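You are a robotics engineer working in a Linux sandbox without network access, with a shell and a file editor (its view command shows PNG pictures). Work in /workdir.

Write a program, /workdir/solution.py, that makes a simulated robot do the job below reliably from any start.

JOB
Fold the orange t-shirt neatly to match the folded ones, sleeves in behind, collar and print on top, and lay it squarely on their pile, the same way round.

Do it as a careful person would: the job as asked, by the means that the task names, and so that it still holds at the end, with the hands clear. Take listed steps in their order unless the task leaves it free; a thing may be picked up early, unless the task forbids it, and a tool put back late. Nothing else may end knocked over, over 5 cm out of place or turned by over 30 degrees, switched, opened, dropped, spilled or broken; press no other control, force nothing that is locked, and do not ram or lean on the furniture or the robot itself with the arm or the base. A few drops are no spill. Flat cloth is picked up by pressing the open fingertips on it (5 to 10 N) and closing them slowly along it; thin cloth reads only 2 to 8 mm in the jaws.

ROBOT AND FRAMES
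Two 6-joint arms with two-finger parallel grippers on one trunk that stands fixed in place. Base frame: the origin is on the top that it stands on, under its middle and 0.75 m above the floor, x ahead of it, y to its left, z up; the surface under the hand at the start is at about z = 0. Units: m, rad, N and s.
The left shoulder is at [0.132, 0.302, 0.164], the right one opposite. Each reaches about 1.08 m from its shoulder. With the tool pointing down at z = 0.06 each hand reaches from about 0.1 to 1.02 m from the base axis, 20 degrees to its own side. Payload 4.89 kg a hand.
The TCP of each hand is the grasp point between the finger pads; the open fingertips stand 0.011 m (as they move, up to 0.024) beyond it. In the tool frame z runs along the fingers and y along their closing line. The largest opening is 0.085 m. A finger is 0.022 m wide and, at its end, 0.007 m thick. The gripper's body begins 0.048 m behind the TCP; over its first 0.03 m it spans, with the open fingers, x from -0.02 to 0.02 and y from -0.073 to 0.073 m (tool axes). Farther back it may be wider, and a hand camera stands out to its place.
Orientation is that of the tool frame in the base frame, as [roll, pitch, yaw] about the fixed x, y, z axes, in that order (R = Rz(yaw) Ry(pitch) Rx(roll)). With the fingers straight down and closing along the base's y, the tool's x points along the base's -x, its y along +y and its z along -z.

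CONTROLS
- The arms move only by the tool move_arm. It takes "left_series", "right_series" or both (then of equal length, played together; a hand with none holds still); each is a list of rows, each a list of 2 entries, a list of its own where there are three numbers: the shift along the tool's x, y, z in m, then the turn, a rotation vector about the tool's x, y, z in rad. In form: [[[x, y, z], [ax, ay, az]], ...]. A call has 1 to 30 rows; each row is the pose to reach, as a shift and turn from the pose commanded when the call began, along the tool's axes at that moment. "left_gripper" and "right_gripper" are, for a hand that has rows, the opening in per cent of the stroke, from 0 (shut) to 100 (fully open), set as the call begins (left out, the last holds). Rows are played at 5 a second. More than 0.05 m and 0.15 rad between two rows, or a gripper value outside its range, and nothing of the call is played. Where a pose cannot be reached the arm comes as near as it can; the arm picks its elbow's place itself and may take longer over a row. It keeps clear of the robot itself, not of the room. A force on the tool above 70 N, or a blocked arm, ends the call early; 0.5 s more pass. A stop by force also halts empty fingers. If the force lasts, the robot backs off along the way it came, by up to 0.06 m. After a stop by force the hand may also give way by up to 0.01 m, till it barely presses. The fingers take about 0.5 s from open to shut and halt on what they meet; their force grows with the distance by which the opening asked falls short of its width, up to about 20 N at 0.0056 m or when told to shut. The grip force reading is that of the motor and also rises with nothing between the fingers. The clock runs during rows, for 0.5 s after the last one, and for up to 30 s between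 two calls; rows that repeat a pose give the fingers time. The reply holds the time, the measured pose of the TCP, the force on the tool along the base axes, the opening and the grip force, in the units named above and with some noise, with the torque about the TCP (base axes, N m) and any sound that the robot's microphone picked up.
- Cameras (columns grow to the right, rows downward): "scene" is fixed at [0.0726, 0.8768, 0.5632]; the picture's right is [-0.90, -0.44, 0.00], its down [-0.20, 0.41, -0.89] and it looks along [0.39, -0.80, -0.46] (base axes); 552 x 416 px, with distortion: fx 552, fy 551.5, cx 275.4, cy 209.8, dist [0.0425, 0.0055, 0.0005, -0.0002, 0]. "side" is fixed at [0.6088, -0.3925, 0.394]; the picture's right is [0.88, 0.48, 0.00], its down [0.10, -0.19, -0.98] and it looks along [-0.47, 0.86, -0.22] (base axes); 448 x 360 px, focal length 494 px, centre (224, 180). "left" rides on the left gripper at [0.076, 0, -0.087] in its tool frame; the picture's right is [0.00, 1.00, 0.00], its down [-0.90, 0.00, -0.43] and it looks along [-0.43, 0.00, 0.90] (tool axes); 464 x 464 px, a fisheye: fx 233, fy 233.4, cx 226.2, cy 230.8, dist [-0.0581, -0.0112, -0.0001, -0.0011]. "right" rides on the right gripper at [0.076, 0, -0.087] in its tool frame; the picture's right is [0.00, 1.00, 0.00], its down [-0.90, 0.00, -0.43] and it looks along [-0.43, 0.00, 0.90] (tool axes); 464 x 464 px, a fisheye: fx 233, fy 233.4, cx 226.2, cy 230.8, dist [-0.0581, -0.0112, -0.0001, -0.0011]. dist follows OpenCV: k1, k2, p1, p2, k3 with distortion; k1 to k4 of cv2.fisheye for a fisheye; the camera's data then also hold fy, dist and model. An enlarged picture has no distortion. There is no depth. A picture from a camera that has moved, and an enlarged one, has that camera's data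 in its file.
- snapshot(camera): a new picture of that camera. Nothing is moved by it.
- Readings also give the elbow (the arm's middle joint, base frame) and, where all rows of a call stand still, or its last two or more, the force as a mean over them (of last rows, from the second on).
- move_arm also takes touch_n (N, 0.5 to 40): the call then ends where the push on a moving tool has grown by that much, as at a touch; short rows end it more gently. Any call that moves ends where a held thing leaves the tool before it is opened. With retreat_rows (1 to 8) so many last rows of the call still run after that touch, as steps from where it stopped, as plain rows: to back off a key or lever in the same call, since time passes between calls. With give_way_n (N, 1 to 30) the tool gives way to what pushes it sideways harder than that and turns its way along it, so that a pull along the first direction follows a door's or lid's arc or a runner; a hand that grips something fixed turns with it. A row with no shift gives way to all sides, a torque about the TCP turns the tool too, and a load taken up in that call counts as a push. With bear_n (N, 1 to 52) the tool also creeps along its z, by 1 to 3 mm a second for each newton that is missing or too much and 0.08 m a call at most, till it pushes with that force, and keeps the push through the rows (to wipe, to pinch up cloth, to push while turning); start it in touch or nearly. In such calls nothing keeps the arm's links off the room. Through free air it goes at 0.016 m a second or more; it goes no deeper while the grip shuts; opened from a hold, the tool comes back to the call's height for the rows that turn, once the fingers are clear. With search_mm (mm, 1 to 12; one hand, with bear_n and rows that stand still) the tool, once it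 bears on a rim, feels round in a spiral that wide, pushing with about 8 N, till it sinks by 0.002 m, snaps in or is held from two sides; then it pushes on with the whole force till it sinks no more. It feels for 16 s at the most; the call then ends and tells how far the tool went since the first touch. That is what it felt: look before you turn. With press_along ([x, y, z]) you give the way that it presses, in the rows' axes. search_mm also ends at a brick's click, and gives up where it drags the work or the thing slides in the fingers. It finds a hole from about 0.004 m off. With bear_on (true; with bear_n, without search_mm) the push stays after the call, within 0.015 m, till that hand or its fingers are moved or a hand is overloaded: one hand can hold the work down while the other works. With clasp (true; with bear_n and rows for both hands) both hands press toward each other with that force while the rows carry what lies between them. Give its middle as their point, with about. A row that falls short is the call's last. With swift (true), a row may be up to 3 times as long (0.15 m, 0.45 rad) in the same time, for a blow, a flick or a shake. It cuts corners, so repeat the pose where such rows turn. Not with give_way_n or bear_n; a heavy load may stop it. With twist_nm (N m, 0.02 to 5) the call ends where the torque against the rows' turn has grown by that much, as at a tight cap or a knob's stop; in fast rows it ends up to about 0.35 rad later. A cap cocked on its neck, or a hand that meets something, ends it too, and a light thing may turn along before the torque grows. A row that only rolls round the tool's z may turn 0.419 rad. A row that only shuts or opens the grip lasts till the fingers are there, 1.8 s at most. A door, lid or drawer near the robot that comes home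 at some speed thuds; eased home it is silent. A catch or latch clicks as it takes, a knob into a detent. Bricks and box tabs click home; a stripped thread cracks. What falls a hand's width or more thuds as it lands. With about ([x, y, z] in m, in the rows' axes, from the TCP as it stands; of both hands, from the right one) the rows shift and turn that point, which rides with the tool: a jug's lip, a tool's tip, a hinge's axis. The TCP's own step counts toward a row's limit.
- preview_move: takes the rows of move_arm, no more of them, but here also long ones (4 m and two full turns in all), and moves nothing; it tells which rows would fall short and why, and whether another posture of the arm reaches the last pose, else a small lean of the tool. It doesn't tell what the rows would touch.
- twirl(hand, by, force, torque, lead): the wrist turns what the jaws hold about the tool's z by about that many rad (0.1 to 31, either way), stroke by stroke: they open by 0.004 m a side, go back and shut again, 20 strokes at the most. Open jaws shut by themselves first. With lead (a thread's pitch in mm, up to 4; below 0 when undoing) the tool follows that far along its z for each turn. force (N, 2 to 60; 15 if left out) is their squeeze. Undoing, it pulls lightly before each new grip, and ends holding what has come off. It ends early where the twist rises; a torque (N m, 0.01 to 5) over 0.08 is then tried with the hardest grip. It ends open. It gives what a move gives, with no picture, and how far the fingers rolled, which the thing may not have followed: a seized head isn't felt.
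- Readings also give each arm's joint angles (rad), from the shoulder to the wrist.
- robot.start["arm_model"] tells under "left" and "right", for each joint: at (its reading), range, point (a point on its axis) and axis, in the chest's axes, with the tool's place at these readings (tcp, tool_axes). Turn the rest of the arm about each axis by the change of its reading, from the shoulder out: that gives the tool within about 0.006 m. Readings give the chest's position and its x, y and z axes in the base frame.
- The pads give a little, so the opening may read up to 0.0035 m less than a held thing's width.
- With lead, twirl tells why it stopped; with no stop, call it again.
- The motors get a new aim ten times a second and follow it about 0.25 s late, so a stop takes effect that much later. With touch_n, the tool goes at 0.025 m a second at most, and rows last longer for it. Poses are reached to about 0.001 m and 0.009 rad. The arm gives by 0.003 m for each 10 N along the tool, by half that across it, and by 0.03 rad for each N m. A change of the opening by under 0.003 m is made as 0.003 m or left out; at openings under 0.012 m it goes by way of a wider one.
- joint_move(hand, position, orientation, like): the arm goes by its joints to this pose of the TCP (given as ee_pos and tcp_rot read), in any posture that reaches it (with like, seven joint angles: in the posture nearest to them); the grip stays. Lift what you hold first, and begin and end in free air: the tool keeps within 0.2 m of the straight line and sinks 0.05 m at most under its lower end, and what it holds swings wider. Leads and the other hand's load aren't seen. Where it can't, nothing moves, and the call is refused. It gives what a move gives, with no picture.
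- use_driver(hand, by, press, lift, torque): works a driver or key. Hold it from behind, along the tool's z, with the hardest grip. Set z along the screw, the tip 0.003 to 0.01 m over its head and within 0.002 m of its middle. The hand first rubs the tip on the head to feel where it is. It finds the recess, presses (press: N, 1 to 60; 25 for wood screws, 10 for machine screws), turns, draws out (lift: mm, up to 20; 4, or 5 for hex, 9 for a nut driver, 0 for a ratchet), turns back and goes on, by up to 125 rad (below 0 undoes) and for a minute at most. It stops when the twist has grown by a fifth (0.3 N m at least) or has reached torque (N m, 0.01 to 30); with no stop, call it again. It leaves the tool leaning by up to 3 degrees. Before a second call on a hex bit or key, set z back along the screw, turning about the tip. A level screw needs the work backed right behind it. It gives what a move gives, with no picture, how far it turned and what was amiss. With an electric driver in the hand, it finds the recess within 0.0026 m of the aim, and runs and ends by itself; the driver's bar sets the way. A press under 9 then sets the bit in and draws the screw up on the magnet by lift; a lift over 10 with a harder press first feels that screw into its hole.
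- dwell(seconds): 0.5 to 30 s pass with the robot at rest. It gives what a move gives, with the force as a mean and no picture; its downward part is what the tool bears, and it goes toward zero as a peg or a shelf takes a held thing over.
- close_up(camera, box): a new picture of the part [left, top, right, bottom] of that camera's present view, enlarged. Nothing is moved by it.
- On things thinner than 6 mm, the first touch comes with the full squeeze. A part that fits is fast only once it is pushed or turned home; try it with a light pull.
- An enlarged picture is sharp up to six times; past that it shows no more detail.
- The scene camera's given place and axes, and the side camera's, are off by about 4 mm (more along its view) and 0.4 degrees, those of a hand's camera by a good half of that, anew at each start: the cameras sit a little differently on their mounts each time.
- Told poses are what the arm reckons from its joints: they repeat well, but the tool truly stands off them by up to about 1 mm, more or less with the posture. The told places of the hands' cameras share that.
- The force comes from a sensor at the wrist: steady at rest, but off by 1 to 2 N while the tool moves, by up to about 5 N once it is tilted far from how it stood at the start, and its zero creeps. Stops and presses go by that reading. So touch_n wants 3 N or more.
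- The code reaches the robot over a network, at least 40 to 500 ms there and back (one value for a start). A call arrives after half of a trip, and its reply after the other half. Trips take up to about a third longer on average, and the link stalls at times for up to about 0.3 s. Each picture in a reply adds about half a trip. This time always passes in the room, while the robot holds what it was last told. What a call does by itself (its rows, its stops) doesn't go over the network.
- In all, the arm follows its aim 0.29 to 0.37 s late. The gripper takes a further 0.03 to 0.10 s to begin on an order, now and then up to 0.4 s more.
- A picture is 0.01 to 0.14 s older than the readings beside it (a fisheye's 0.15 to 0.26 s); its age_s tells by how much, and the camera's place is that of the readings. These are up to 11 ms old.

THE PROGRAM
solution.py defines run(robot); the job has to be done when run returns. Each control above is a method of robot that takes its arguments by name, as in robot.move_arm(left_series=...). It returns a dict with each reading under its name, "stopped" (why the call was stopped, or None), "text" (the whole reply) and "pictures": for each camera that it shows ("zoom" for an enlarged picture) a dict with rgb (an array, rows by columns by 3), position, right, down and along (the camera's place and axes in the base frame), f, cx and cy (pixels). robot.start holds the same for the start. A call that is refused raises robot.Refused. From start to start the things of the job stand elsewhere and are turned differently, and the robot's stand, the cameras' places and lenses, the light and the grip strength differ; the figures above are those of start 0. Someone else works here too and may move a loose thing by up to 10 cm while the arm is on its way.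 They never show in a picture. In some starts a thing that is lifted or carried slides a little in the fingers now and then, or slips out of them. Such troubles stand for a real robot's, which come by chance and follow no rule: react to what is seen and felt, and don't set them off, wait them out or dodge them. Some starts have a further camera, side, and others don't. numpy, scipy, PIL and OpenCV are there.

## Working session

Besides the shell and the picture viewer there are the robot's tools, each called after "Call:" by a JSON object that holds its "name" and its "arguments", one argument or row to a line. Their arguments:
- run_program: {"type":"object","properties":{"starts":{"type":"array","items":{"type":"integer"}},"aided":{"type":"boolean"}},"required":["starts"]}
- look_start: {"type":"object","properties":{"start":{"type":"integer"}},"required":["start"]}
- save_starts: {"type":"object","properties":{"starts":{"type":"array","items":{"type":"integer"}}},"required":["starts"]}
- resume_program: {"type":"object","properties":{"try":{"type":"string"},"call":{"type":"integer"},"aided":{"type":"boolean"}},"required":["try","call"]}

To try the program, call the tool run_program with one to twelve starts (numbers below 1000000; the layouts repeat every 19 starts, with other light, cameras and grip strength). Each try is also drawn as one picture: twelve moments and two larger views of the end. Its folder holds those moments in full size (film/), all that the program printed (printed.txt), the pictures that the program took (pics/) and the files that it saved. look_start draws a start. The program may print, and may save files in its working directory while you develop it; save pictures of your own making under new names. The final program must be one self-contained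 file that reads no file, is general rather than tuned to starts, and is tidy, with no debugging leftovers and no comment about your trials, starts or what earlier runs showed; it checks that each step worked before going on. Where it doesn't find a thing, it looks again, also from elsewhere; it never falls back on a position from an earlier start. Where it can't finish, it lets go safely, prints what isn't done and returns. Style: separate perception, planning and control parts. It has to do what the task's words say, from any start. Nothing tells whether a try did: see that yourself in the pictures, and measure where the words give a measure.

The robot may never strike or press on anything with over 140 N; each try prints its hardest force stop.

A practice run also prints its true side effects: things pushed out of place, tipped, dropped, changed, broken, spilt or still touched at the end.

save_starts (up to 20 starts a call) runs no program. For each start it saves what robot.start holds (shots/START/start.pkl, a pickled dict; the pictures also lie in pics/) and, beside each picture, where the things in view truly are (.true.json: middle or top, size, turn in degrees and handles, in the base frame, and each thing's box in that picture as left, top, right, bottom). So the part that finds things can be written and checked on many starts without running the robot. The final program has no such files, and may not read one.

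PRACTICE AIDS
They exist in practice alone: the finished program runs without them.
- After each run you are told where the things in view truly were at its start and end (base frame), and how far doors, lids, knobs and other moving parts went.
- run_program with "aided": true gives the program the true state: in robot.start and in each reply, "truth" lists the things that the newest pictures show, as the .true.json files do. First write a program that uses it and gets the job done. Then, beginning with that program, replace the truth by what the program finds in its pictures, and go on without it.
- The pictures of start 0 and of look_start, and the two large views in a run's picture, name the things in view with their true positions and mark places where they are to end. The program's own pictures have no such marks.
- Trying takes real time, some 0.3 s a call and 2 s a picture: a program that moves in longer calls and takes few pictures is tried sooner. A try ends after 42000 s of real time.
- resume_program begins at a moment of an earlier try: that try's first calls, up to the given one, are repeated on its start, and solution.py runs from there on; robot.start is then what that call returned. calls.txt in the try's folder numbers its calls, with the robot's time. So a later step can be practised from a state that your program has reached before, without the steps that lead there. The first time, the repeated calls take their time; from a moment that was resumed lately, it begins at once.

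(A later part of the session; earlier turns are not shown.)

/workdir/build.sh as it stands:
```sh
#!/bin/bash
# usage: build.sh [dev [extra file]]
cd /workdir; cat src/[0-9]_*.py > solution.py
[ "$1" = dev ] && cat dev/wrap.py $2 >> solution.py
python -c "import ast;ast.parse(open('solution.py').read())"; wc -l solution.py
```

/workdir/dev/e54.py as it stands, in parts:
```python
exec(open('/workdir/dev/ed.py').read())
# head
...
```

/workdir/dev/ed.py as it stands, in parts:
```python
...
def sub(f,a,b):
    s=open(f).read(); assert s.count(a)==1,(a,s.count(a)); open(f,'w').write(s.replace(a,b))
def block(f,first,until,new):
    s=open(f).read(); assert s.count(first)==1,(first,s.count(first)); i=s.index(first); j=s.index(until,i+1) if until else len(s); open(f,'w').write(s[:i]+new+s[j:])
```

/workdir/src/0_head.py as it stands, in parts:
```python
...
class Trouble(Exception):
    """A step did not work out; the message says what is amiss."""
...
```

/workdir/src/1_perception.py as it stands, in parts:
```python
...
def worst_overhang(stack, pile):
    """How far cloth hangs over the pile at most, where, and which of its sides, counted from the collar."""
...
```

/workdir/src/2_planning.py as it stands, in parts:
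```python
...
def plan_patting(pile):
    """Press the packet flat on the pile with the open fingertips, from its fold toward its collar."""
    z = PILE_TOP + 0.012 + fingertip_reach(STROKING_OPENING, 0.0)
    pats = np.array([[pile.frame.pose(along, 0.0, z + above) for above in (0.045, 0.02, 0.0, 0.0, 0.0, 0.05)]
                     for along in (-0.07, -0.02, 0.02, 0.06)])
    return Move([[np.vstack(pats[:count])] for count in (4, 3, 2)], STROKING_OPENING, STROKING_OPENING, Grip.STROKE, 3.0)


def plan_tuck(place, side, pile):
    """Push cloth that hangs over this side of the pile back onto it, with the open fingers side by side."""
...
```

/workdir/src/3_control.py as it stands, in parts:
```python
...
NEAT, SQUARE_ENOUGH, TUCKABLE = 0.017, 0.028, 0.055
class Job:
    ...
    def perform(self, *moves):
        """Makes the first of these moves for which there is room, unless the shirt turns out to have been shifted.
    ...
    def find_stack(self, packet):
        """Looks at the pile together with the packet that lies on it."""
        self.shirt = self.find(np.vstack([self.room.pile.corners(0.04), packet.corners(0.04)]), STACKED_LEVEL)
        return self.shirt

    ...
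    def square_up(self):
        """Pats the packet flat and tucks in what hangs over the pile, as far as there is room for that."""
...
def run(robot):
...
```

```bash
cd /workdir; cat src/3_control.py
```

```text
# ======================================================================================================
# Control
# ======================================================================================================

EMPTY, WELL_FILLED, PINCH_FORCE, TAUT_FORCE = 0.0005, 0.0013, 6.0, 3.0
LOOKING_OPENING = 0.05
SLIPPED, TOUCHED = "left the tool", "as much as was asked"


def part(paths, rows):
    return {hand: path[rows] for hand, path in paths.items()}


def raised(poses, by):
    return {hand: pose + (0, 0, by, 0, 0, 0) for hand, pose in poses.items()}


class Arms:
    """Both arms and their grippers, moved through poses in the base frame."""

    def __init__(self, robot):
        self.robot, self.reading = robot, robot.start
        self.poses = {hand: self.measured(hand) for hand in HANDS}
        self.let_go_at = None

    def measured(self, hand):
        axes = Rotation.from_euler("xyz", self.reading[f"{hand}_tcp_rot"]).as_matrix()
        lean = np.arccos(np.clip(-axes[2, 2], -1, 1)) * unit(heading(-axes[:, 2]))
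        upright = FINGERS_DOWN @ tool_axes(np.array([0, 0, 0, 0, *lean])).T @ axes
        joints = self.reading[f"{hand}_joint angles"]
        roughly = SIDE[hand] * (joints[6] - joints[0])
        return np.array([*self.reading[f"{hand}_ee_pos"], roughly + wrap(heading(-upright[:, 0]) - roughly), *lean])

    def opening(self, hand):
        return self.reading[f"{hand}_opening"]

    def push(self, hand):
        return self.reading[f"{hand}_force"][2]

    def view(self, hand, level):
        picture = self.robot.snapshot(camera=hand)["pictures"][hand]
        return View(picture, [arm_balls(arm, self.poses[arm], self.opening(arm))[0] for arm in HANDS], level)

    def play(self, paths, opening, manner):
        """One call through as many of these rows as it takes. Returns how many were played."""
        series = {}
        for hand, rows in paths.items():
            axes = tool_axes(self.poses[hand])
            turns = Rotation.from_matrix(axes.T @ tool_axes(rows)).as_rotvec()
            series[hand] = np.stack([(rows[:, :3] - self.poses[hand][:3]) @ axes, turns], axis=1)
        jumps = np.max([length(np.diff(rows[:, 1], axis=0)) for rows in series.values()], axis=0) > 0.149
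        count = min(1 + np.argmax([*jumps, True]), 30)
        call = {f"{hand}_series": rows[:count].tolist() for hand, rows in series.items()}
        if opening is not None:
            call |= {f"{hand}_gripper": 100 * opening / STROKE for hand in paths}
        self.reading = self.robot.move_arm(**call, **manner)
        measured = {hand: self.measured(hand) for hand in paths}
        if self.reading["stopped"]:
            count = 1 + np.argmin(sum(length(paths[hand][:count] - measured[hand]) for hand in paths))
        for hand, rows in paths.items():
            pose, error = rows[count - 1].copy(), measured[hand] - rows[count - 1]
            if self.reading["stopped"] or "bear_n" in manner or length(error[:3]) > 0.004:
                pose[:3] = measured[hand][:3]
            if length(error[3:]) > 0.02:
                pose[3:] = measured[hand][3:]
            self.poses[hand] = pose
        if self.reading["stopped"] and not any(reason in self.reading["stopped"] for reason in (SLIPPED, TOUCHED)):
            raise Trouble("a hand was stopped on its way")
        return count

    def follow(self, paths, opening=None, **manner):
        """Moves the hands through their knots. Returns None, or what is left of the paths after a stop."""
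        hands, knots = list(paths), np.stack([np.atleast_2d(path) for path in paths.values()], axis=1)
        while len(knots):
            knots = subdivide([[self.poses[hand] for hand in hands], *knots])[1:]
            count = self.play(dict(zip(hands, knots.swapaxes(0, 1))), opening, manner)
            if self.reading["stopped"]:
                return dict(zip(hands, knots[min(count, len(knots) - 1):].swapaxes(0, 1)))
            knots, opening = knots[count:], None
        return None

    def hold(self, hands, opening=None, **manner):
        self.follow({hand: self.poses[hand] for hand in hands}, opening, **manner)

    def travel(self, goal, table, opening):
        """Takes the empty hands to these poses and lets them come to rest. Returns whether they got there."""
        for attempt in range(3):
            if attempt:
                self.follow(plan_retreat(self.poses, table))
            paths = plan_transit(self.poses, goal, table) or {hand: [pose] for hand, pose in self.poses.items()}
            self.follow({hand: [*path[1:], path[-1]] for hand, path in paths.items()}, opening)
            if all(length(self.poses[hand][:3] - pose[:3]) < 0.02 for hand, pose in goal.items()):
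                return True
        return False

    def pinch(self, poses, opening, force, by_feel):
        """Presses the open fingertips on flat cloth and closes them along it."""
        unloaded = {hand: self.push(hand) for hand in poses}
        heights = {hand: fingertip_reach(opening, length(pose[4:])) + 0.002 for hand, pose in poses.items()}
        self.follow({hand: [(*pose[:2], heights[hand] + above, *pose[3:]) for above in (0.012, 0.0)]
                     for hand, pose in poses.items()}, opening, **({"touch_n": force - 2} if by_feel else {}))
        light = [hand for hand in poses if self.push(hand) - unloaded[hand] < force / 2]
        if light:
            self.hold(light, bear_n=force)
        self.follow(raised({hand: self.poses[hand] for hand in poses}, 0.002), 0.0)

    def holding(self, hands):
        return [hand for hand in hands if EMPTY < self.opening(hand) < 0.03]

    def grasp(self, poses, opening, grip):
        """Takes the cloth at these poses, a heap as it stands and flat cloth by pinching."""
        empty = poses
        for attempt, enough in enumerate((WELL_FILLED, WELL_FILLED, EMPTY)):
            if attempt:
                self.follow(raised(empty, 0.02), opening)
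            if grip is Grip.CLUTCH and attempt < 2:
                self.follow(raised(empty, -0.035 * attempt))
                self.hold(empty, 0.0)
            else:
                self.pinch(empty, min(opening, 0.05), PINCH_FORCE + 2 * attempt, grip is Grip.FEEL)
            empty = {hand: pose for hand, pose in poses.items() if self.opening(hand) < enough}
            if not empty:
                return
        self.hold(poses, opening)
        self.follow(raised(poses, 0.09))
        raise Missed("the fingers came up empty")

    def convey(self, paths, all_hands=False):
        """Carries the cloth along these paths for as long as one hand has it, or all hands where that is asked.
        Returns whether every hand has kept it."""
        rest, kept = self.follow(paths), True
        while rest is not None:
            if all_hands or not self.holding(paths):
                return False
            rest, kept = self.follow(rest), False
        return kept and len(self.holding(paths)) == len(paths)

    def stretch(self, paths, table):
        """Lifts the cloth and draws the hands apart till it is taut. Returns the rest of the paths for that width."""
        apart = length((paths["left"] - paths["right"])[:, :2])
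        top, widest = np.argmax(paths["left"][:, 2]), np.argmax(apart > apart.max() - 1e-6)
        if self.convey(part(paths, slice(top + 1))) and widest > top:
            self.follow(part(paths, slice(top + 1, widest + 1)), touch_n=TAUT_FORCE)
        taut = length((self.poses["left"] - self.poses["right"])[:2])
        return narrowed(part(paths, slice(max(top, widest), None)), max(taut - 0.02, 0.16), table)

    def carry(self, carry, move, table):
        """Takes the cloth, carries it and lets it go. Returns whether it stayed in the fingers."""
        if move.grip is Grip.STROKE:
            return self.follow(part(carry.paths, slice(1, None))) is None
        self.grasp(part(carry.paths, 1), move.opening, move.grip)
        paths = part(carry.paths, slice(2, None))
        if move.stretch:
            paths = self.stretch(paths, table)
        kept = self.convey(part(paths, slice(-2)), move.undo_on_slip)
        if move.undo_on_slip and not kept and self.holding(paths):
            hand, path = next(iter(carry.paths.items()))
            reached = np.argmin(length(path[1:-2, :3] - self.poses[hand][:3])) + 1
            paths = {hand: with_leaving(np.vstack([self.poses[hand], path[max(reached - 1, 1):0:-1] + (0, 0, 0.004, 0, 0, 0)]))
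                     for hand, path in carry.paths.items()}
            self.convey(part(paths, slice(-2)))
        if self.holding(paths):
            self.release(part(paths, slice(-2, None)), move.release)
        else:
            self.release({hand: lifted(self.poses[hand], CLEAR_HEIGHT) for hand in paths}, move.release)
        return kept

    def release(self, way_out, opening):
        self.let_go_at = np.mean([self.poses[hand][:2] for hand in way_out], axis=0)
        self.hold(way_out, opening)
        self.follow(way_out)

    def let_go(self):
        """Lowers whatever the hands hold onto the table, opens them and lifts them clear."""
        holding = self.holding(HANDS)
        if holding:
            with contextlib.suppress(Trouble):
                self.follow({hand: self.poses[hand] * (1, 1, 0, 1, 1, 1) + (0, 0, 0.07, 0, 0, 0) for hand in holding})
        with contextlib.suppress(Trouble):
            self.release({hand: lifted(pose, CLEAR_HEIGHT) for hand, pose in self.poses.items()}, LOOKING_OPENING)


# ======================================================================================================
# The job
# ======================================================================================================

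LOOKOUTS = {"left": [(0.36, 0.36, 0.42, 0, 0, 0)], "right": [(0.3, 0.04, 0.42, 0, 0, 0)]}
LOOKOUT_BEHIND = {"right": [(0.22, -0.12, 0.45, 0, 0.09, 0), (0.1, -0.16, 0.46, 0, 0.26, 0)]}
BERTHS = (0.0, 0.07, 0.1)
NEAT, SQUARE_ENOUGH, TUCKABLE = 0.017, 0.028, 0.055


class Job:
    """The steps of the job. Each looks first, and the next look checks what it did."""

    def __init__(self, robot):
        self.arms = Arms(robot)
        self.table = self.room = self.lane = self.shirt = None
        self.trust_next_look = False

    def look(self, places, level, tried=()):
        hand, poses = plan_view(places, self.arms.poses, self.table, tried)
        self.arms.travel(poses, self.table, LOOKING_OPENING)
        return self.arms.view(hand, level), poses[hand]

    def find(self, places, level, without=None):
        """The cloth nearest to these places. Where it is missing or partly hidden, it looks from elsewhere."""
        found, tried = [], []
        for _ in range(3):
            view, pose = self.look(places, level, tried)
            middle, tried = places.mean(0), tried + [pose]
            cloths = [cloth for cloth in find_cloths(view, self.table, without) if length(cloth.centre - middle) < 0.35]
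            if not cloths:
                places = middle + 1.4 * (places - middle)
                continue
            found.append(min(cloths, key=lambda cloth: length(cloth.centre - middle)))
            if found[-1].unseen < 0.02:
                break
            places = found[-1].surroundings(0.05)
        if not found:
            raise Trouble("the cloth is nowhere to be seen")
        return min(found, key=lambda cloth: cloth.unseen)

    def find_shirt(self, places, level=FLAT_LEVEL):
        self.shirt = self.find(places, level, self.room.pile)
        return self.shirt

    def find_pile(self):
        """Measures the pile anew, in case it has been shifted."""
        pile = self.room.pile
        for margin in (0.03, 0.1):
            seen = fit_packet(self.find(pile.corners(margin), PILE_LEVEL), pile.frame.angle)
            if seen is not None and length(seen.frame.origin - pile.frame.origin) < 0.15:
                self.room.pile = seen
                return

    def overview(self):
        views = []
        for lookouts in (LOOKOUTS, LOOKOUT_BEHIND):
            self.arms.follow({hand: knots + knots[-1:] for hand, knots in lookouts.items()}, STROKE)
            views += [self.arms.view(hand, 0.0) for hand in lookouts]
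        return views

    def survey(self):
        """Finds the table, the pile, the shirt and what else lies about, and picks the lane."""
        views = self.overview()
        self.table = find_table(views)
        glimpses = sorted((cloth for view in views for cloth in find_cloths(view, self.table)), key=lambda cloth: cloth.unseen)
        elsewhere = [place for place in 0.4 * unit(np.arange(8) * np.pi / 4) if self.table.inside(place) > 0]
        spots = [cloth.surroundings(0.02) for cloth in glimpses] + [around(place, 0.2) for place in elsewhere]
        pile, known = None, []
        for spot in spots:
            if (pile is None or self.shirt is None) and all(length(spot.mean(0) - cloth.centre) > 0.12 for cloth in known):
                with contextlib.suppress(Trouble):
                    known.append(self.find(spot, PILE_LEVEL))
                    packet = fit_packet(known[-1])
                    pile, self.shirt = pile or packet, self.shirt or (None if packet else known[-1])
        if pile is None or self.shirt is None:
            raise Trouble("the pile was not found" if pile is None else "the shirt was not found")
        self.room = Room(self.table, pile, distance_from(find_clutter(views, self.table, glimpses)))
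        self.lane = plan_lane(self.room)

    def perform(self, *moves):
        """Makes the first of these moves for which there is room, unless the shirt turns out to have been shifted.
        Returns whether the cloth stayed in the fingers, and where they let go."""
        move, carry = plan_carry(moves, self.arms.poses, self.table)
        if not self.arms.travel(part(carry.paths, 0) | carry.standby, self.table, move.opening):
            raise Missed("a hand could not get to its place")
        hand, path = next(iter(carry.paths.items()))
        if not self.trust_next_look and has_moved(self.shirt, self.arms.view(hand, self.shirt.view.level), self.table, path[1, :2]):
            self.trust_next_look = True
            raise Missed("the shirt was shifted")
        self.trust_next_look = False
        return self.arms.carry(carry, move, self.table), self.arms.let_go_at

    def spread(self):
        """Works the shirt till it lies flat and face down in the lane. Returns its frame."""
        whole_lane = self.lane.to_base(grid((-0.02, 0.15, 0.32), (-0.23, 0.23)).tolist() + [(0.46, -0.15), (0.46, 0.15)])
        face_up, misses = False, 0
        for _ in range(8):
            frame, misfit = find_lie(self.shirt, self.lane)
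            just_turned, face_up = face_up, misfit < NEARLY_FLAT and is_face_up(self.shirt, frame)
            if misfit < FLAT and lie_apart(frame, self.lane) < 0.08 and not (face_up or just_turned):
                return frame
            moves = plan_spreading(self.shirt, frame if misfit < NEARLY_FLAT else None, self.lane, self.room)
            try:
                kept, place = self.perform(*moves[max(misses - 1, 0) % len(moves):])
                self.find_shirt(whole_lane if kept else around(place, 0.22))
                misses = 0
            except Missed:
                self.find_shirt(self.shirt.surroundings(0.08), self.shirt.view.level)
                misses += 1
        raise Trouble("the shirt could not be spread flat")

    def fold_sides(self, frame, folded):
        """Folds both sides and their sleeves onto the back, and whatever sticks out after that. Both folds go by
        the same middle line unless the shirt has shifted between them. Returns the shirt's frame."""
        misfit = 0.0
        for side in (1, -1, 1):
            for _ in range(3):
                edges = (overhangs if side in folded else side_edges)(self.shirt, frame, side)
                if not edges:
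                    break
                with contextlib.suppress(Missed):
                    self.perform(*(plan_side_fold(edges, self.shirt.inner, frame, side, self.room, berth) for berth in BERTHS))
                    folded = {*folded, side}
                seen, misfit = fit_shirt(self.find_shirt(self.shirt.surroundings(0.02)), frame, folded)
                if misfit < 0.03 and (len(folded) != 1 or lie_apart(seen, frame) > 0.025):
                    frame = seen
        if misfit > 0.03 or len(folded) < 2:
            raise Trouble("the sides could not be folded in")
        return frame

    def fold(self, frame):
        """Folds the sides in and then the upper half over the lower one. Returns the packet."""
        folded = set()
        for _ in range(3):
            frame, folded = self.fold_sides(frame, folded), {1, -1}
            places = self.shirt.surroundings(0.03)
            with contextlib.suppress(Missed):
                if self.perform(plan_half_fold(shoulder_edges(self.shirt, frame), frame))[0]:
                    places = frame.to_base(grid((-0.04, 0.26), (-0.12, 0.12)))
            packet = fit_packet(self.find_shirt(places, PACKET_LEVEL), frame.angle + np.pi)
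            if packet is not None:
                return packet
            frame, misfit = fit_shirt(self.shirt, frame, folded)
            if misfit > 0.04:
                break
        raise Trouble("the shirt could not be folded in half")

    def spread_and_fold(self):
        """Begins anew from the spreading where a fold has gone wrong."""
        for _ in range(2):
            with contextlib.suppress(Trouble):
                return self.fold(self.spread())
            self.arms.let_go()
            self.find_shirt(self.shirt.surroundings(0.05))
        return self.fold(self.spread())

    def find_stack(self, packet):
        """Looks at the pile together with the packet that lies on it."""
        self.shirt = self.find(np.vstack([self.room.pile.corners(0.04), packet.corners(0.04)]), STACKED_LEVEL)
        return self.shirt

    def stack(self, packet):
        """Draws the packet onto the pile, in as many stages as it takes."""
        self.find_pile()
        for _ in range(5):
            tow = plan_tow(packet, self.room)
            with contextlib.suppress(Missed):
                packet = towed(packet, tow, self.perform(tow)[1])
            if self.room.off_pile(packet.frame.origin) > 0.09:
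                packet = fit_packet(self.find_shirt(packet.corners(0.07), PACKET_LEVEL), packet.frame.angle)
            else:
                packet = by_its_collar(self.find_stack(packet), packet)
            if packet is None:
                raise Trouble("the folded shirt came apart on its way to the pile")
            if length(packet.frame.origin - self.room.pile.frame.origin) < 0.035:
                return
        raise Trouble("the folded shirt could not be brought onto the pile")

    def square_up(self):
        """Pats the packet flat and tucks in what hangs over the pile, as far as there is room for that."""
        pile = self.room.pile
        stroke = plan_patting(pile)
        for _ in range(4):
            with contextlib.suppress(Trouble):
                self.perform(stroke)
            overhang, place, side = worst_overhang(self.find_stack(pile), pile)
            if not NEAT < overhang < TUCKABLE:
                break
            stroke = plan_tuck(place, side, pile)
        if overhang > SQUARE_ENOUGH:
            raise Trouble("the shirt does not lie squarely on the pile")


def run(robot):
    job = Job(robot)
    try:
        job.survey()
        job.stack(job.spread_and_fold())
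        job.square_up()
    except (Trouble, robot.Refused) as trouble:
        job.arms.let_go()
        print(f"Not done: {trouble}.")
```

```bash
cd /workdir; cat dev/wrap.py; echo ------; cat dev/mock.py; echo -----; cat dev/mockall.sh; echo ----; cat dev/ed.py; echo ----; cat tools/score.py; echo; cat tools/pick.py; cat tools/big.py
```

```text
# ---- development wrapper ----
import os as _os, sys as _sys, time as _time, pickle as _pickle, traceback as _tb, functools as _ft
_log=None; _n=[0]; _truth=[None]; _marks=[]; _imgs=[]; _job=[None]; _t=[0.0]
def _p(*a): print(*a,file=_log,flush=True)
def _r(x,n=3): return np.round(np.asarray(x,float),n).tolist()
class _Proxy:
    def __init__(s,r): s._r=r; s.start=r.start; s.Refused=r.Refused
    def __getattr__(s,name):
        f=getattr(s._r,name)
        def g(**k):
            t=_time.time(); _n[0]+=1
            try: r=f(**k)
            except Exception as e: _p('#%d REFUSED'%_n[0],name,e); raise
            if r.get('truth') is not None: _truth[0]=r['truth']
            if 't' in r: _t[0]=r['t']
            if name=='move_arm':
                hs=[h for h in HANDS if h+'_series' in k]
                extra=[l[:260] for l in r['text'].split('\n') if not l.startswith(('t:','left_','right_','chest')) and 'joints allow' not in l and not l.startswith(('stops so far','hardest press')) and l!=r['stopped']]
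                _p('  #%d t=%.1f (%.0fs) n=%d'%(_n[0],r['t'],_time.time()-t,len(k[hs[0]+'_series'])),*['%s=%s'%(a,v if isinstance(v,bool) else round(v,1)) for a,v in k.items() if 'series' not in a and a!='right_gripper' or a=='right_gripper' and len(hs)==1],
                   *['%s %s o=%.4f F=%s'%(h[0],_r(r[h+'_ee_pos']),r[h+'_opening'],r[h+'_force']) for h in hs],'STOP '+r['stopped'][:110] if r['stopped'] else '',*['NOTE '+e for e in extra if e.strip()])
            return r
        return g
def _tr():
    for t in _truth[0] or []:
        if t['name']=='orange t-shirt': _p('TRUTH c',t['centre'],'own',t.get('own_corners'),'neck',t.get('neck'),'open',t.get('lies_open'),'top',t.get('top_z'))
        elif 'folded' in t['name']: _p('PILE',{k:v for k,v in t.items() if k in('centre','top_z','turn','neck','corners')})
def _px(p): return tuple(int(round(v)) for v in (np.asarray(p)-MAP_CORNER)/CELL)
def _save():
    if not _imgs: return
    im,c,label,k=_imgs[-1]; im=im.transpose(1,0,2)[::-1,::-1]; x,y=_px(c); R,C=MAP_CELLS-1-x,MAP_CELLS-1-y; r=160
    im=np.pad(im,((r,r),(r,r),(0,0)))[R:R+2*r,C:C+2*r].copy(); cv2.putText(im,'%s #%d'%(label,k),(3,14),0,0.5,(0,255,255),1)
    cv2.imwrite('v%02d.png'%len(_imgs),im)
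def _mark(P,col,rad=1):
    if _imgs:
        for p in np.atleast_2d(P): cv2.circle(_imgs[-1][0],_px(p),rad,col,-1)
        _save()
def _wrap(owner,name,after=None,before=None):
    f=getattr(owner,name) if not isinstance(owner,dict) else owner[name]
    @_ft.wraps(f)
    def g(*a,**k):
        if before: before(*a,**k)
        t=_time.process_time()
        try: r=f(*a,**k)
        except Trouble as e: _p('TROUBLE in',name,':',e); raise
        if after: after(r,_time.process_time()-t,*a,**k)
        return r
    if isinstance(owner,dict): owner[name]=g
    else: setattr(owner,name,g)
_G=globals(); _views={}
def _after_cloths(r,dt,view,*a,**k):
    for c in r: _views[id(c)]=view
    while len(_views)>5: _views.pop(next(iter(_views)))
def _after_find(c,dt,*a,**k):
    v=_views[id(c)]; im=v.rgb[:,:,::-1].astype(np.uint8).copy(); im[~v.seen]=im[~v.seen]//2+np.uint8([60,0,0])
    for p in c.outline[::3]: im[_px(p)[::-1]]=(0,255,0)
    _imgs.append((im,c.centre,_os.getcwd().split('start')[-1],_n[0])); _save()
    _p('FOUND v%02d #%d c=%s area=%.3f span=%.3f unseen=%.2f white=%d'%(len(_imgs),_n[0],_r(c.centre),c.area,c.span,c.unseen,len(c.white))); _tr()
    j=_job[0]
    if j.room is not None: _pickle.dump((j.table.edges,j.room.pile.frame.origin,j.room.pile.frame.angle,j.room.pile.size,np.minimum(j.room.clutter,9).astype(np.float16),j.lane.origin,j.lane.angle),open('room.pkl','wb'))
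def _after_fit(r,dt,cloth,guess=None,folded=()):
    _p('FIT',folded,_r(r[0].origin),round(np.degrees(r[0].angle),1),'misfit %.3f'%r[1])
    if r[1]<0.05: _mark(r[0].to_base(shirt_outline(folded)),(255,255,0),0)
def _after_packet(r,dt,*a,**k):
    _p('PACKET',r and (_r(r.frame.origin),round(float(np.degrees(r.frame.angle)),1),_r(r.size)))
    if r: _mark(r.corners(),(255,255,0),2)
def _after_carry(r,dt,*a):
    move,c=r; _p('STEP',getattr(move,'name','?'),'after #%d t=%.0f'%(_n[0],_t[0]))
    _p('CARRY cost %.1f gap %.3f cpu %.1f'%(c.cost,c.gap,dt),*['%s %s yaw %.0f lean %s'%(h[0],_r(p[1,:2]),np.degrees(p[1,3]),_r(p[1,4:],2)) for h,p in c.paths.items()])
    for h,p in c.paths.items(): _mark(p[1,:2],(255,0,255) if h=='left' else (255,0,0),3)
_wrap(_G,'find_cloths',_after_cloths); _wrap(Job,'find',_after_find); _wrap(_G,'fit_shirt',_after_fit); _wrap(_G,'fit_packet',_after_packet); _wrap(_G,'plan_carry',_after_carry)
_wrap(_G,'find_table',lambda r,dt,*a:_p('TABLE',['%.0f:%.3f%s'%(np.degrees(heading(n)),d,'w'*w) for n,d,w in r.edges]))
_wrap(_G,'plan_lane',lambda r,dt,*a:_p('LANE',_r(r.origin),round(np.degrees(r.angle))))
_wrap(_G,'plan_view',lambda r,dt,*a:_p('  view',r[0],_r(r[1][r[0]],2),'cpu %.1f'%dt))
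_wrap(_G,'plan_transit',lambda r,dt,*a:dt>0.3 and _p('  transit cpu %.1f'%dt))
_wrap(_G,'has_moved',lambda r,dt,*a:r and _p('MOVED?'))
for _name in ('plan_draw_out','plan_corner_lift','plan_hem_lift','plan_side_fold','plan_half_fold','plan_tow','plan_patting','plan_tuck'):
    _wrap(_G,_name,after=(lambda nm:lambda r,*a,**k:setattr(r,'name',nm))(_name))
_wrap(_G,'worst_overhang',lambda r,dt,c,pile:_p('OVER %.3f side %d at'%(r[0],r[2]),_r(pile.frame.to_local(r[1]))))
_wrap(_G,'by_its_collar',lambda r,dt,*a:_p('ONPILE',_r(_job[0].room.pile.frame.to_local(r.frame.origin))))
_wrap(_G,'plan_retreat',lambda *a:_p('RETREAT'))
for _name in('grasp','travel','convey'): _wrap(Arms,_name)
_init=Job.__init__
def _newinit(s,r): _init(s,r); _job[0]=s
Job.__init__=_newinit
def _restore(job,path):
    e,o,a,sz,cl,lo,la=_pickle.load(open(path,'rb')); job.table=Table(e); job.room=Room(job.table,Packet(Frame(o,a),sz),cl.astype(np.float32)); job.lane=Frame(lo,la)
_run=run
def run(robot):
    global _log
    _log=open('log.txt','w'); t=_time.time(); _p(_time.ctime())
    try: (_G.get('_resume') or _run)(_Proxy(robot))
    except Exception: _p(_tb.format_exc()); print('CRASH')
    _p('CALLS',_n[0]); print('%.0f s real, t=%.0f'%(_time.time()-t,_t[0]))
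------
import sys,os,pickle,numpy as np,cv2,time
from scipy.spatial.transform import Rotation as Rot
i=int(sys.argv[1]); SLIP=[int(x) for x in sys.argv[2:]]
os.makedirs('/tmp/mock_start%d'%i,exist_ok=True); os.chdir('/tmp/mock_start%d'%i)
S={}; exec(open('/workdir/solution.py').read(),S)
start=pickle.load(open('/workdir/shots/%d/start.pkl'%i,'rb')); edges,po,pa,ps,cl,hc=pickle.load(open('/workdir/dev/rooms.pkl','rb'))[i]
MAP,Frame=S['MAP'],S['Frame']; T=S['Table'](edges)
class Mock:
    class Refused(Exception): pass
    def __init__(s):
        s.start=start; s.t=0; s.stage=0; s.o={h:0.085 for h in('left','right')}; s.shut=0; s.nc=0
        s.p={h:np.array(start[h+'_ee_pos']) for h in s.o}; s.R={h:Rot.from_euler('xyz',start[h+'_tcp_rot']).as_matrix() for h in s.o}; s.yaw={h:0. for h in s.o}
    def reply(s,stopped=None):
        r={'t':s.t,'text':'','stopped':stopped}
        for h in s.o:
            r|={h+'_ee_pos':s.p[h].tolist(),h+'_tcp_rot':Rot.from_matrix(s.R[h]).as_euler('xyz').tolist(),h+'_opening':s.o[h],h+'_force':[0,0,0],h+'_joint angles':[0]*6+[S['SIDE'][h]*s.yaw[h]]}
        return r
    def move_arm(s,**k):
        stop=None; hs=[h for h in s.o if h+'_series' in k]; n=len(k[hs[0]+'_series']); assert 1<=n<=30
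        if s.shut and n>6:
            s.nc+=1
            if s.nc in SLIP: n=n//2; stop='the held thing left the tool'
        if 'touch_n' in k: n=max(1,n-1); stop='the force on the tool changed by as much as was asked'
        for h in hs:
            rows=np.array(k[h+'_series']); a=np.concatenate([np.zeros((1,2,3)),rows]); assert np.isfinite(a).all()
            assert np.linalg.norm(np.diff(a[:,0],axis=0),axis=1).max()<=(0.15 if k.get('swift') else 0.05); Rs=Rot.from_rotvec(a[:,1]); assert (Rs[:-1].inv()*Rs[1:]).magnitude().max()<=0.15
            for j in range(1,n+1):
                y=np.arctan2(*-(s.R[h]@Rs[j].as_matrix())[1::-1,0]); s.yaw[h]+=S['wrap'](y-s.yaw[h])
            s.p[h]=s.p[h]+s.R[h]@rows[n-1,0]; s.R[h]=s.R[h]@Rs[n].as_matrix()
            if h+'_gripper' in k:
                g=k[h+'_gripper']; assert 0<=g<=100; s.o[h]=max(0.003,g*0.00085)
                if g==0: s.shut=1
                elif s.shut==1: s.shut=0; s.stage+=1; s.rel=(s.p[h].copy(),s.yaw[h])
                elif s.shut==2: s.shut=0
        if stop and 'left the' in stop: s.o[hs[0]]=0; s.shut=2 if s.stage==5 else 1
        s.t+=0.2*n+0.7; return s.reply(stop)
    def texture(s):
        im=np.zeros((700,700,3),np.uint8)+np.uint8([90,48,25]); im[T.inside(MAP,0.13)>0]=(200,195,195); im[T.inside(MAP)>0]=(128,132,125)
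        def poly(F,P,c=(200,85,55)): cv2.fillPoly(im,[np.round((F.to_base(np.array(P,float))-S['MAP_CORNER'])/0.002).astype(np.int32)],c)
        def box(F,a,b,w,c=(200,85,55)): poly(F,[(a,w),(b,w),(b,-w),(a,-w)],c)
        def packet(F): box(F,-0.11,0.11,0.09); box(F,-0.08,0.02,0.03,(240,240,240))
        packet(Frame(po,pa)); L=S['_job'][0].lane; k=s.stage
        up=[(0,0.155),(0.255,0.16),(0.27,0.17),(0.3,0.21),(0.36,0.2),(0.403,0.125),(0.435,0.055)]; fo=[(0,0.088),(0.418,0.088),(0.435,0.055)]
        def mir(P): return [(a,-b) for a,b in P[::-1]]
        if k==0: F=Frame(hc,1.7); poly(F,0.082*S['unit'](np.arange(20)*np.pi/10)); box(F,0,0.125,0.03)
        if k==1: poly(L,[(0.12,0.11),(0.3,0.08),(0.42,0),(0.3,-0.08),(0.12,-0.11)])
        if k==2: poly(L,[(0.08,0.155),(0.33,0.16),(0.37,0.19),(0.37,-0.19),(0.33,-0.16),(0.08,-0.155)])
        if k==3: poly(L,up+mir(up))
        if k==4: poly(L,fo+mir(up))
        if k==5: poly(L,fo+mir(fo))
        if k==6: packet(Frame(L.to_base((0.105,0)),L.angle+np.pi))
        if k>=7 and s.rel[0][2]<0.07:
            a=s.rel[1]+np.pi/2; a+=np.pi*(np.cos(a-pa)<0); packet(Frame(s.rel[0][:2]+0.1*S['unit'](a),a))
        return im
    def snapshot(s,camera):
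        h=camera if camera in s.o else 'left'; c0=start['pictures'][h]; R0=Rot.from_euler('xyz',start[h+'_tcp_rot']).as_matrix(); M=s.R[h]@R0.T; c=dict(c0)
        c['position']=s.p[h]+M@(np.array(c0['position'])-start[h+'_ee_pos'])
        for k in('right','down','along'): c[k]=M@c0[k]
        u,v=np.meshgrid(np.arange(464),np.arange(464)); x,y=(u-c['cx'])/c['f'],(v-c['cy'])/c['fy']; r=np.hypot(x,y)+1e-9
        A=np.linspace(0,1.25,200); a=np.interp(r,A*np.polyval([*c['dist'][::-1],1],A**2),A)
        d=np.dstack([np.sin(a)*x/r,np.sin(a)*y/r,np.cos(a)])@np.array([c['right'],c['down'],c['along']])
        P=c['position'][:2]+d[...,:2]*((0.01-c['position'][2])/np.minimum(d[...,2],-0.01))[...,None]; q=((P-S['MAP_CORNER'])/0.002).astype(np.float32)
        c['rgb']=cv2.remap(s.texture(),q[...,0],q[...,1],1,borderMode=cv2.BORDER_REPLICATE)
        return s.reply()|{'pictures':{camera:c}}
S['run'](Mock())
-----
cd /workdir; export OMP_NUM_THREADS=1 OPENBLAS_NUM_THREADS=1; rm -f /tmp/mock_start*/transits.pkl
(for i in 0 2 4 6 8 10 12 14 16 18; do python dev/mock.py $i | tr '\n' ' '; echo L$i; done > /tmp/a0.txt & for i in 1 3 5 7 9 11 13 15 17; do python dev/mock.py $i | tr '\n' ' '; echo L$i; done > /tmp/a1.txt; wait); cat /tmp/a0.txt /tmp/a1.txt | tr '\n' ';'; echo
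----
H,V,P,C='/workdir/src/0_head.py','/workdir/src/1_perception.py','/workdir/src/2_planning.py','/workdir/src/3_control.py'
def sub(f,a,b):
    s=open(f).read(); assert s.count(a)==1,(a,s.count(a)); open(f,'w').write(s.replace(a,b))
def block(f,first,until,new):
    s=open(f).read(); assert s.count(first)==1,(first,s.count(first)); i=s.index(first); j=s.index(until,i+1) if until else len(s); open(f,'w').write(s[:i]+new+s[j:])
----
# score.py run dirs...: pose of the finished shirt against the pile, from the print and the outline
exec(open('/workdir/dev/base.py').read())
def white_map(f,frame,z,half=0.14,n=140):
    im=_top.top(f['png'],frame.origin,half,z,n,frame.angle).astype(np.float32); r=(im[...,2]-im[...,1])/(im[...,2]+im[...,1]+10)
    r=r-np.percentile(r[35:115,45:95],4); r/=np.percentile(r[35:115,45:95],85); return np.clip(1-r,0,1).astype(np.float32)
def register(T,I):
    best=(-1,)
    for a in np.arange(-24,24.1,1.0):
        M=cv2.getRotationMatrix2D((69.5,69.5),a,1); R=cv2.warpAffine(I,M,(140,140),borderMode=cv2.BORDER_REPLICATE)
        s=cv2.matchTemplate(R,T[42:108,44:96],cv2.TM_CCOEFF_NORMED); _,v,_,(x,y)=cv2.minMaxLoc(s)
        if v>best[0]: best=(v,a,x-44,y-42)
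    v,a,dx,dy=best; ang=-np.radians(a); return v,ang,turned((-dy*0.002,-dx*0.002),ang)
def stages(d):
    p='/workdir/runs/'+d; L=[l for l in open(p+'/log.txt').read().split('\n') if not l.startswith('  ')]; F={f['v']:f for f in _top.founds(p)}; out=[]; step=None; v=None
    for l in L:
        if l.startswith('STEP') and 'retreat' not in l: step=l.split()[1]
        m=re.match(r'FOUND v(\d+)',l)
        if m: v=int(m[1])
        if l.startswith('PACKET') and step in('plan_half_fold','plan_tow'):
            k=eval(l[7:]); out.append((step,F[v],k and Packet(Frame(np.array(k[0]),np.radians(k[1])),np.array(k[2]))))
    return out
def score(d):
    S=stages(d); room,lane=load(d); H=[s for s in S if s[0]=='plan_half_fold' and s[2]]; W=[s for s in S if s[0]=='plan_tow']
    if len(H)<2 or not W: return None
    (_,f0,pk),(_,fp,pile)=H[-2:]; src=W[-2] if len(W)>1 and W[-2][2] else H[-2]
    T=white_map(src[1],src[2].frame,0.028); v,a,s=register(T,white_map(W[-1][1],pile.frame,0.068))
    _,ap,sp=register(white_map(fp,pile.frame,0.042),white_map(f0,pk.frame,0.028))
    top=Packet(Frame(s,a),src[2].size); err=np.abs(top.corners()-Packet(Frame(np.zeros(2),0),pile.size).corners()).max()
    c=cloth_of(d,W[-1][1],0.045,False)[0]; out=box_distance(pile.frame.to_local(c.outline),pile.size).max()
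    return dict(legs=len(W),size=pk.size,print=sp[1],match=v,shift=s,angle=np.degrees(a),corner=err,out=out,src=src[2],pile=pile,room=room)
if __name__=='__main__':
    for d in sys.argv[1:]:
        d=d.rstrip('/').split('/')[-1]; r=score(d)
        if r: print('%s L%-2d legs %d size %s print %+.3f | match %.2f shift %s angle %+3.0f corner %.3f out %.3f | turn %+.0f'%(d[:3]+' '+d[9:].rjust(4),int(d[9:])%19,r['legs'],r['size'],r['print'],r['match'],r['shift'],r['angle'],r['corner'],r['out'],np.degrees(wrap(r['pile'].frame.angle-r['src'].frame.angle))))
        else: print(d,'-')

# pick.py px dirs... : last flat, last narrow, packet and final picture of each run -> viz/a.png
import sys,re,cv2,numpy as np
sys.path.insert(0,'/workdir/tools')
from top import top,founds,montage
w=int(sys.argv[1]); ims=[]
for d in sys.argv[2:]:
    L=open(d+'/log.txt').read().split('\n'); F={f['v']:f for f in founds(d)}; last=None; prev=None; pick={}
    for l in L:
        m=re.match(r'FOUND v(\d+)',l)
        if m:
            v=int(m[1])
            if last=='plan_hem_lift' : pick[0]=v
            if last=='plan_side_fold': pick[1]=v
            if last=='plan_half_fold': pick[2]=v
            if last=='plan_tow': pick[3]=v
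            last=None
        if l.startswith('STEP'): last=l.split()[1]
    for k in range(4):
        f=F.get(pick.get(k))
        if f is None: ims.append(np.zeros((w,w,3),np.uint8)); continue
        im=top(f['png'],f['c'],max(0.16,f['span']/2+0.01),f['z'],w,f['ang'])
        cv2.putText(im,'%s v%d #%d'%(d.split('start')[-1],f['v'],f['call']),(3,14),0,0.5,(0,255,255),1); ims.append(im)
cv2.imwrite('/workdir/viz/a.png',montage(ims,4,w))
# big.py px cols run:v,v ... : top-down crops in the pile's frame with its rectangle -> viz/a.png
exec(open('/workdir/dev/base.py').read())
w,cols=int(sys.argv[1]),int(sys.argv[2]); ims=[]
for a in sys.argv[3:]:
    d,sel=a.split(':'); room,_=load(d); F=_top.founds('/workdir/runs/'+d); P=room.pile
    want=[v for p in sel.split(',') for v in range(int(p.split('-')[0]),int(p.split('-')[-1])+1)] if sel else [F[-1]['v']]
    for f in F:
        if f['v'] in want:
            im=_top.top(f['png'],P.frame.origin,0.16,0.045,w,P.frame.angle); h=P.size/2*w/0.32
            cv2.rectangle(im,(int(w/2-h[1]),int(w/2-h[0])),(int(w/2+h[1]),int(w/2+h[0])),(255,255,0),1)
            cv2.putText(im,'%s v%d'%(d[:3]+' '+d[9:],f['v']),(3,14),0,0.5,(0,255,255),1); ims.append(im)
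cv2.imwrite('/workdir/viz/a.png',montage(ims,cols,w))
```

```bash
cd /workdir; cat > dev/e56.py <<'E'
exec(open('/workdir/dev/ed.py').read())
sub(C,"BERTHS = (0.0, 0.07, 0.1)","BERTHS = (0.0, 0.02, 0.04, 0.06)")
block(C,"    def square_up(self):","\n\ndef run(",'''    def square_up(self):
        """Pats the packet flat and tucks in what hangs over the pile, as far as there is room for that."""
        pile = self.room.pile
        with contextlib.suppress(Trouble):
            self.perform(plan_patting(pile))
        overhang, place, side = worst_overhang(self.find_stack(pile), pile)
        with contextlib.suppress(Trouble):
            for _ in range(3):
                if NEAT < overhang < TUCKABLE:
                    with contextlib.suppress(Missed):
                        self.perform(plan_tuck(place, side, pile))
                    overhang, place, side = worst_overhang(self.find_stack(pile), pile)
        if overhang > SQUARE_ENOUGH:
            raise Trouble("the shirt does not lie squarely on the pile")
''')
E
python dev/e56.py && ./build.sh dev && timeout 570 bash dev/mockall.sh
```

```text
1565 solution.py
35 s real, t=152 L0;40 s real, t=161 L2;41 s real, t=178 L4;38 s real, t=171 L6;37 s real, t=167 L8;35 s real, t=166 L10;38 s real, t=148 L12;36 s real, t=169 L14;32 s real, t=147 L16;34 s real, t=167 L18;35 s real, t=160 L1;42 s real, t=182 L3;35 s real, t=153 L5;49 s real, t=164 L7;33 s real, t=162 L9;37 s real, t=167 L11;33 s real, t=152 L13;46 s real, t=188 L15;50 s real, t=163 L17;
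```

```bash
cd /workdir; wc -l solution.py; grep -n "BERTHS =" src/3_control.py; grep -h "STEP\|OVER\|ONPILE\|TROUBLE" /tmp/mock_start4/log.txt; cp -r src src_027; python -c "print([(s,s%19) for s in range(304,323)])"
```

```text
1565 solution.py
189:BERTHS = (0.0, 0.02, 0.04, 0.06)
STEP plan_draw_out after #9 t=9
STEP plan_corner_lift after #19 t=31
STEP plan_hem_lift after #31 t=53
STEP plan_side_fold after #42 t=74
STEP plan_side_fold after #52 t=88
STEP plan_half_fold after #62 t=102
STEP plan_tow after #74 t=123
STEP plan_tow after #86 t=147
ONPILE [-0.022, -0.007]
STEP plan_patting after #96 t=165
OVER -0.000 side 2 at [-0.104, -0.035]
[(304, 0), (305, 1), (306, 2), (307, 3), (308, 4), (309, 5), (310, 6), (311, 7), (312, 8), (313, 9), (314, 10), (315, 11), (316, 12), (317, 13), (318, 14), (319, 15), (320, 16), (321, 17), (322, 18)]
```

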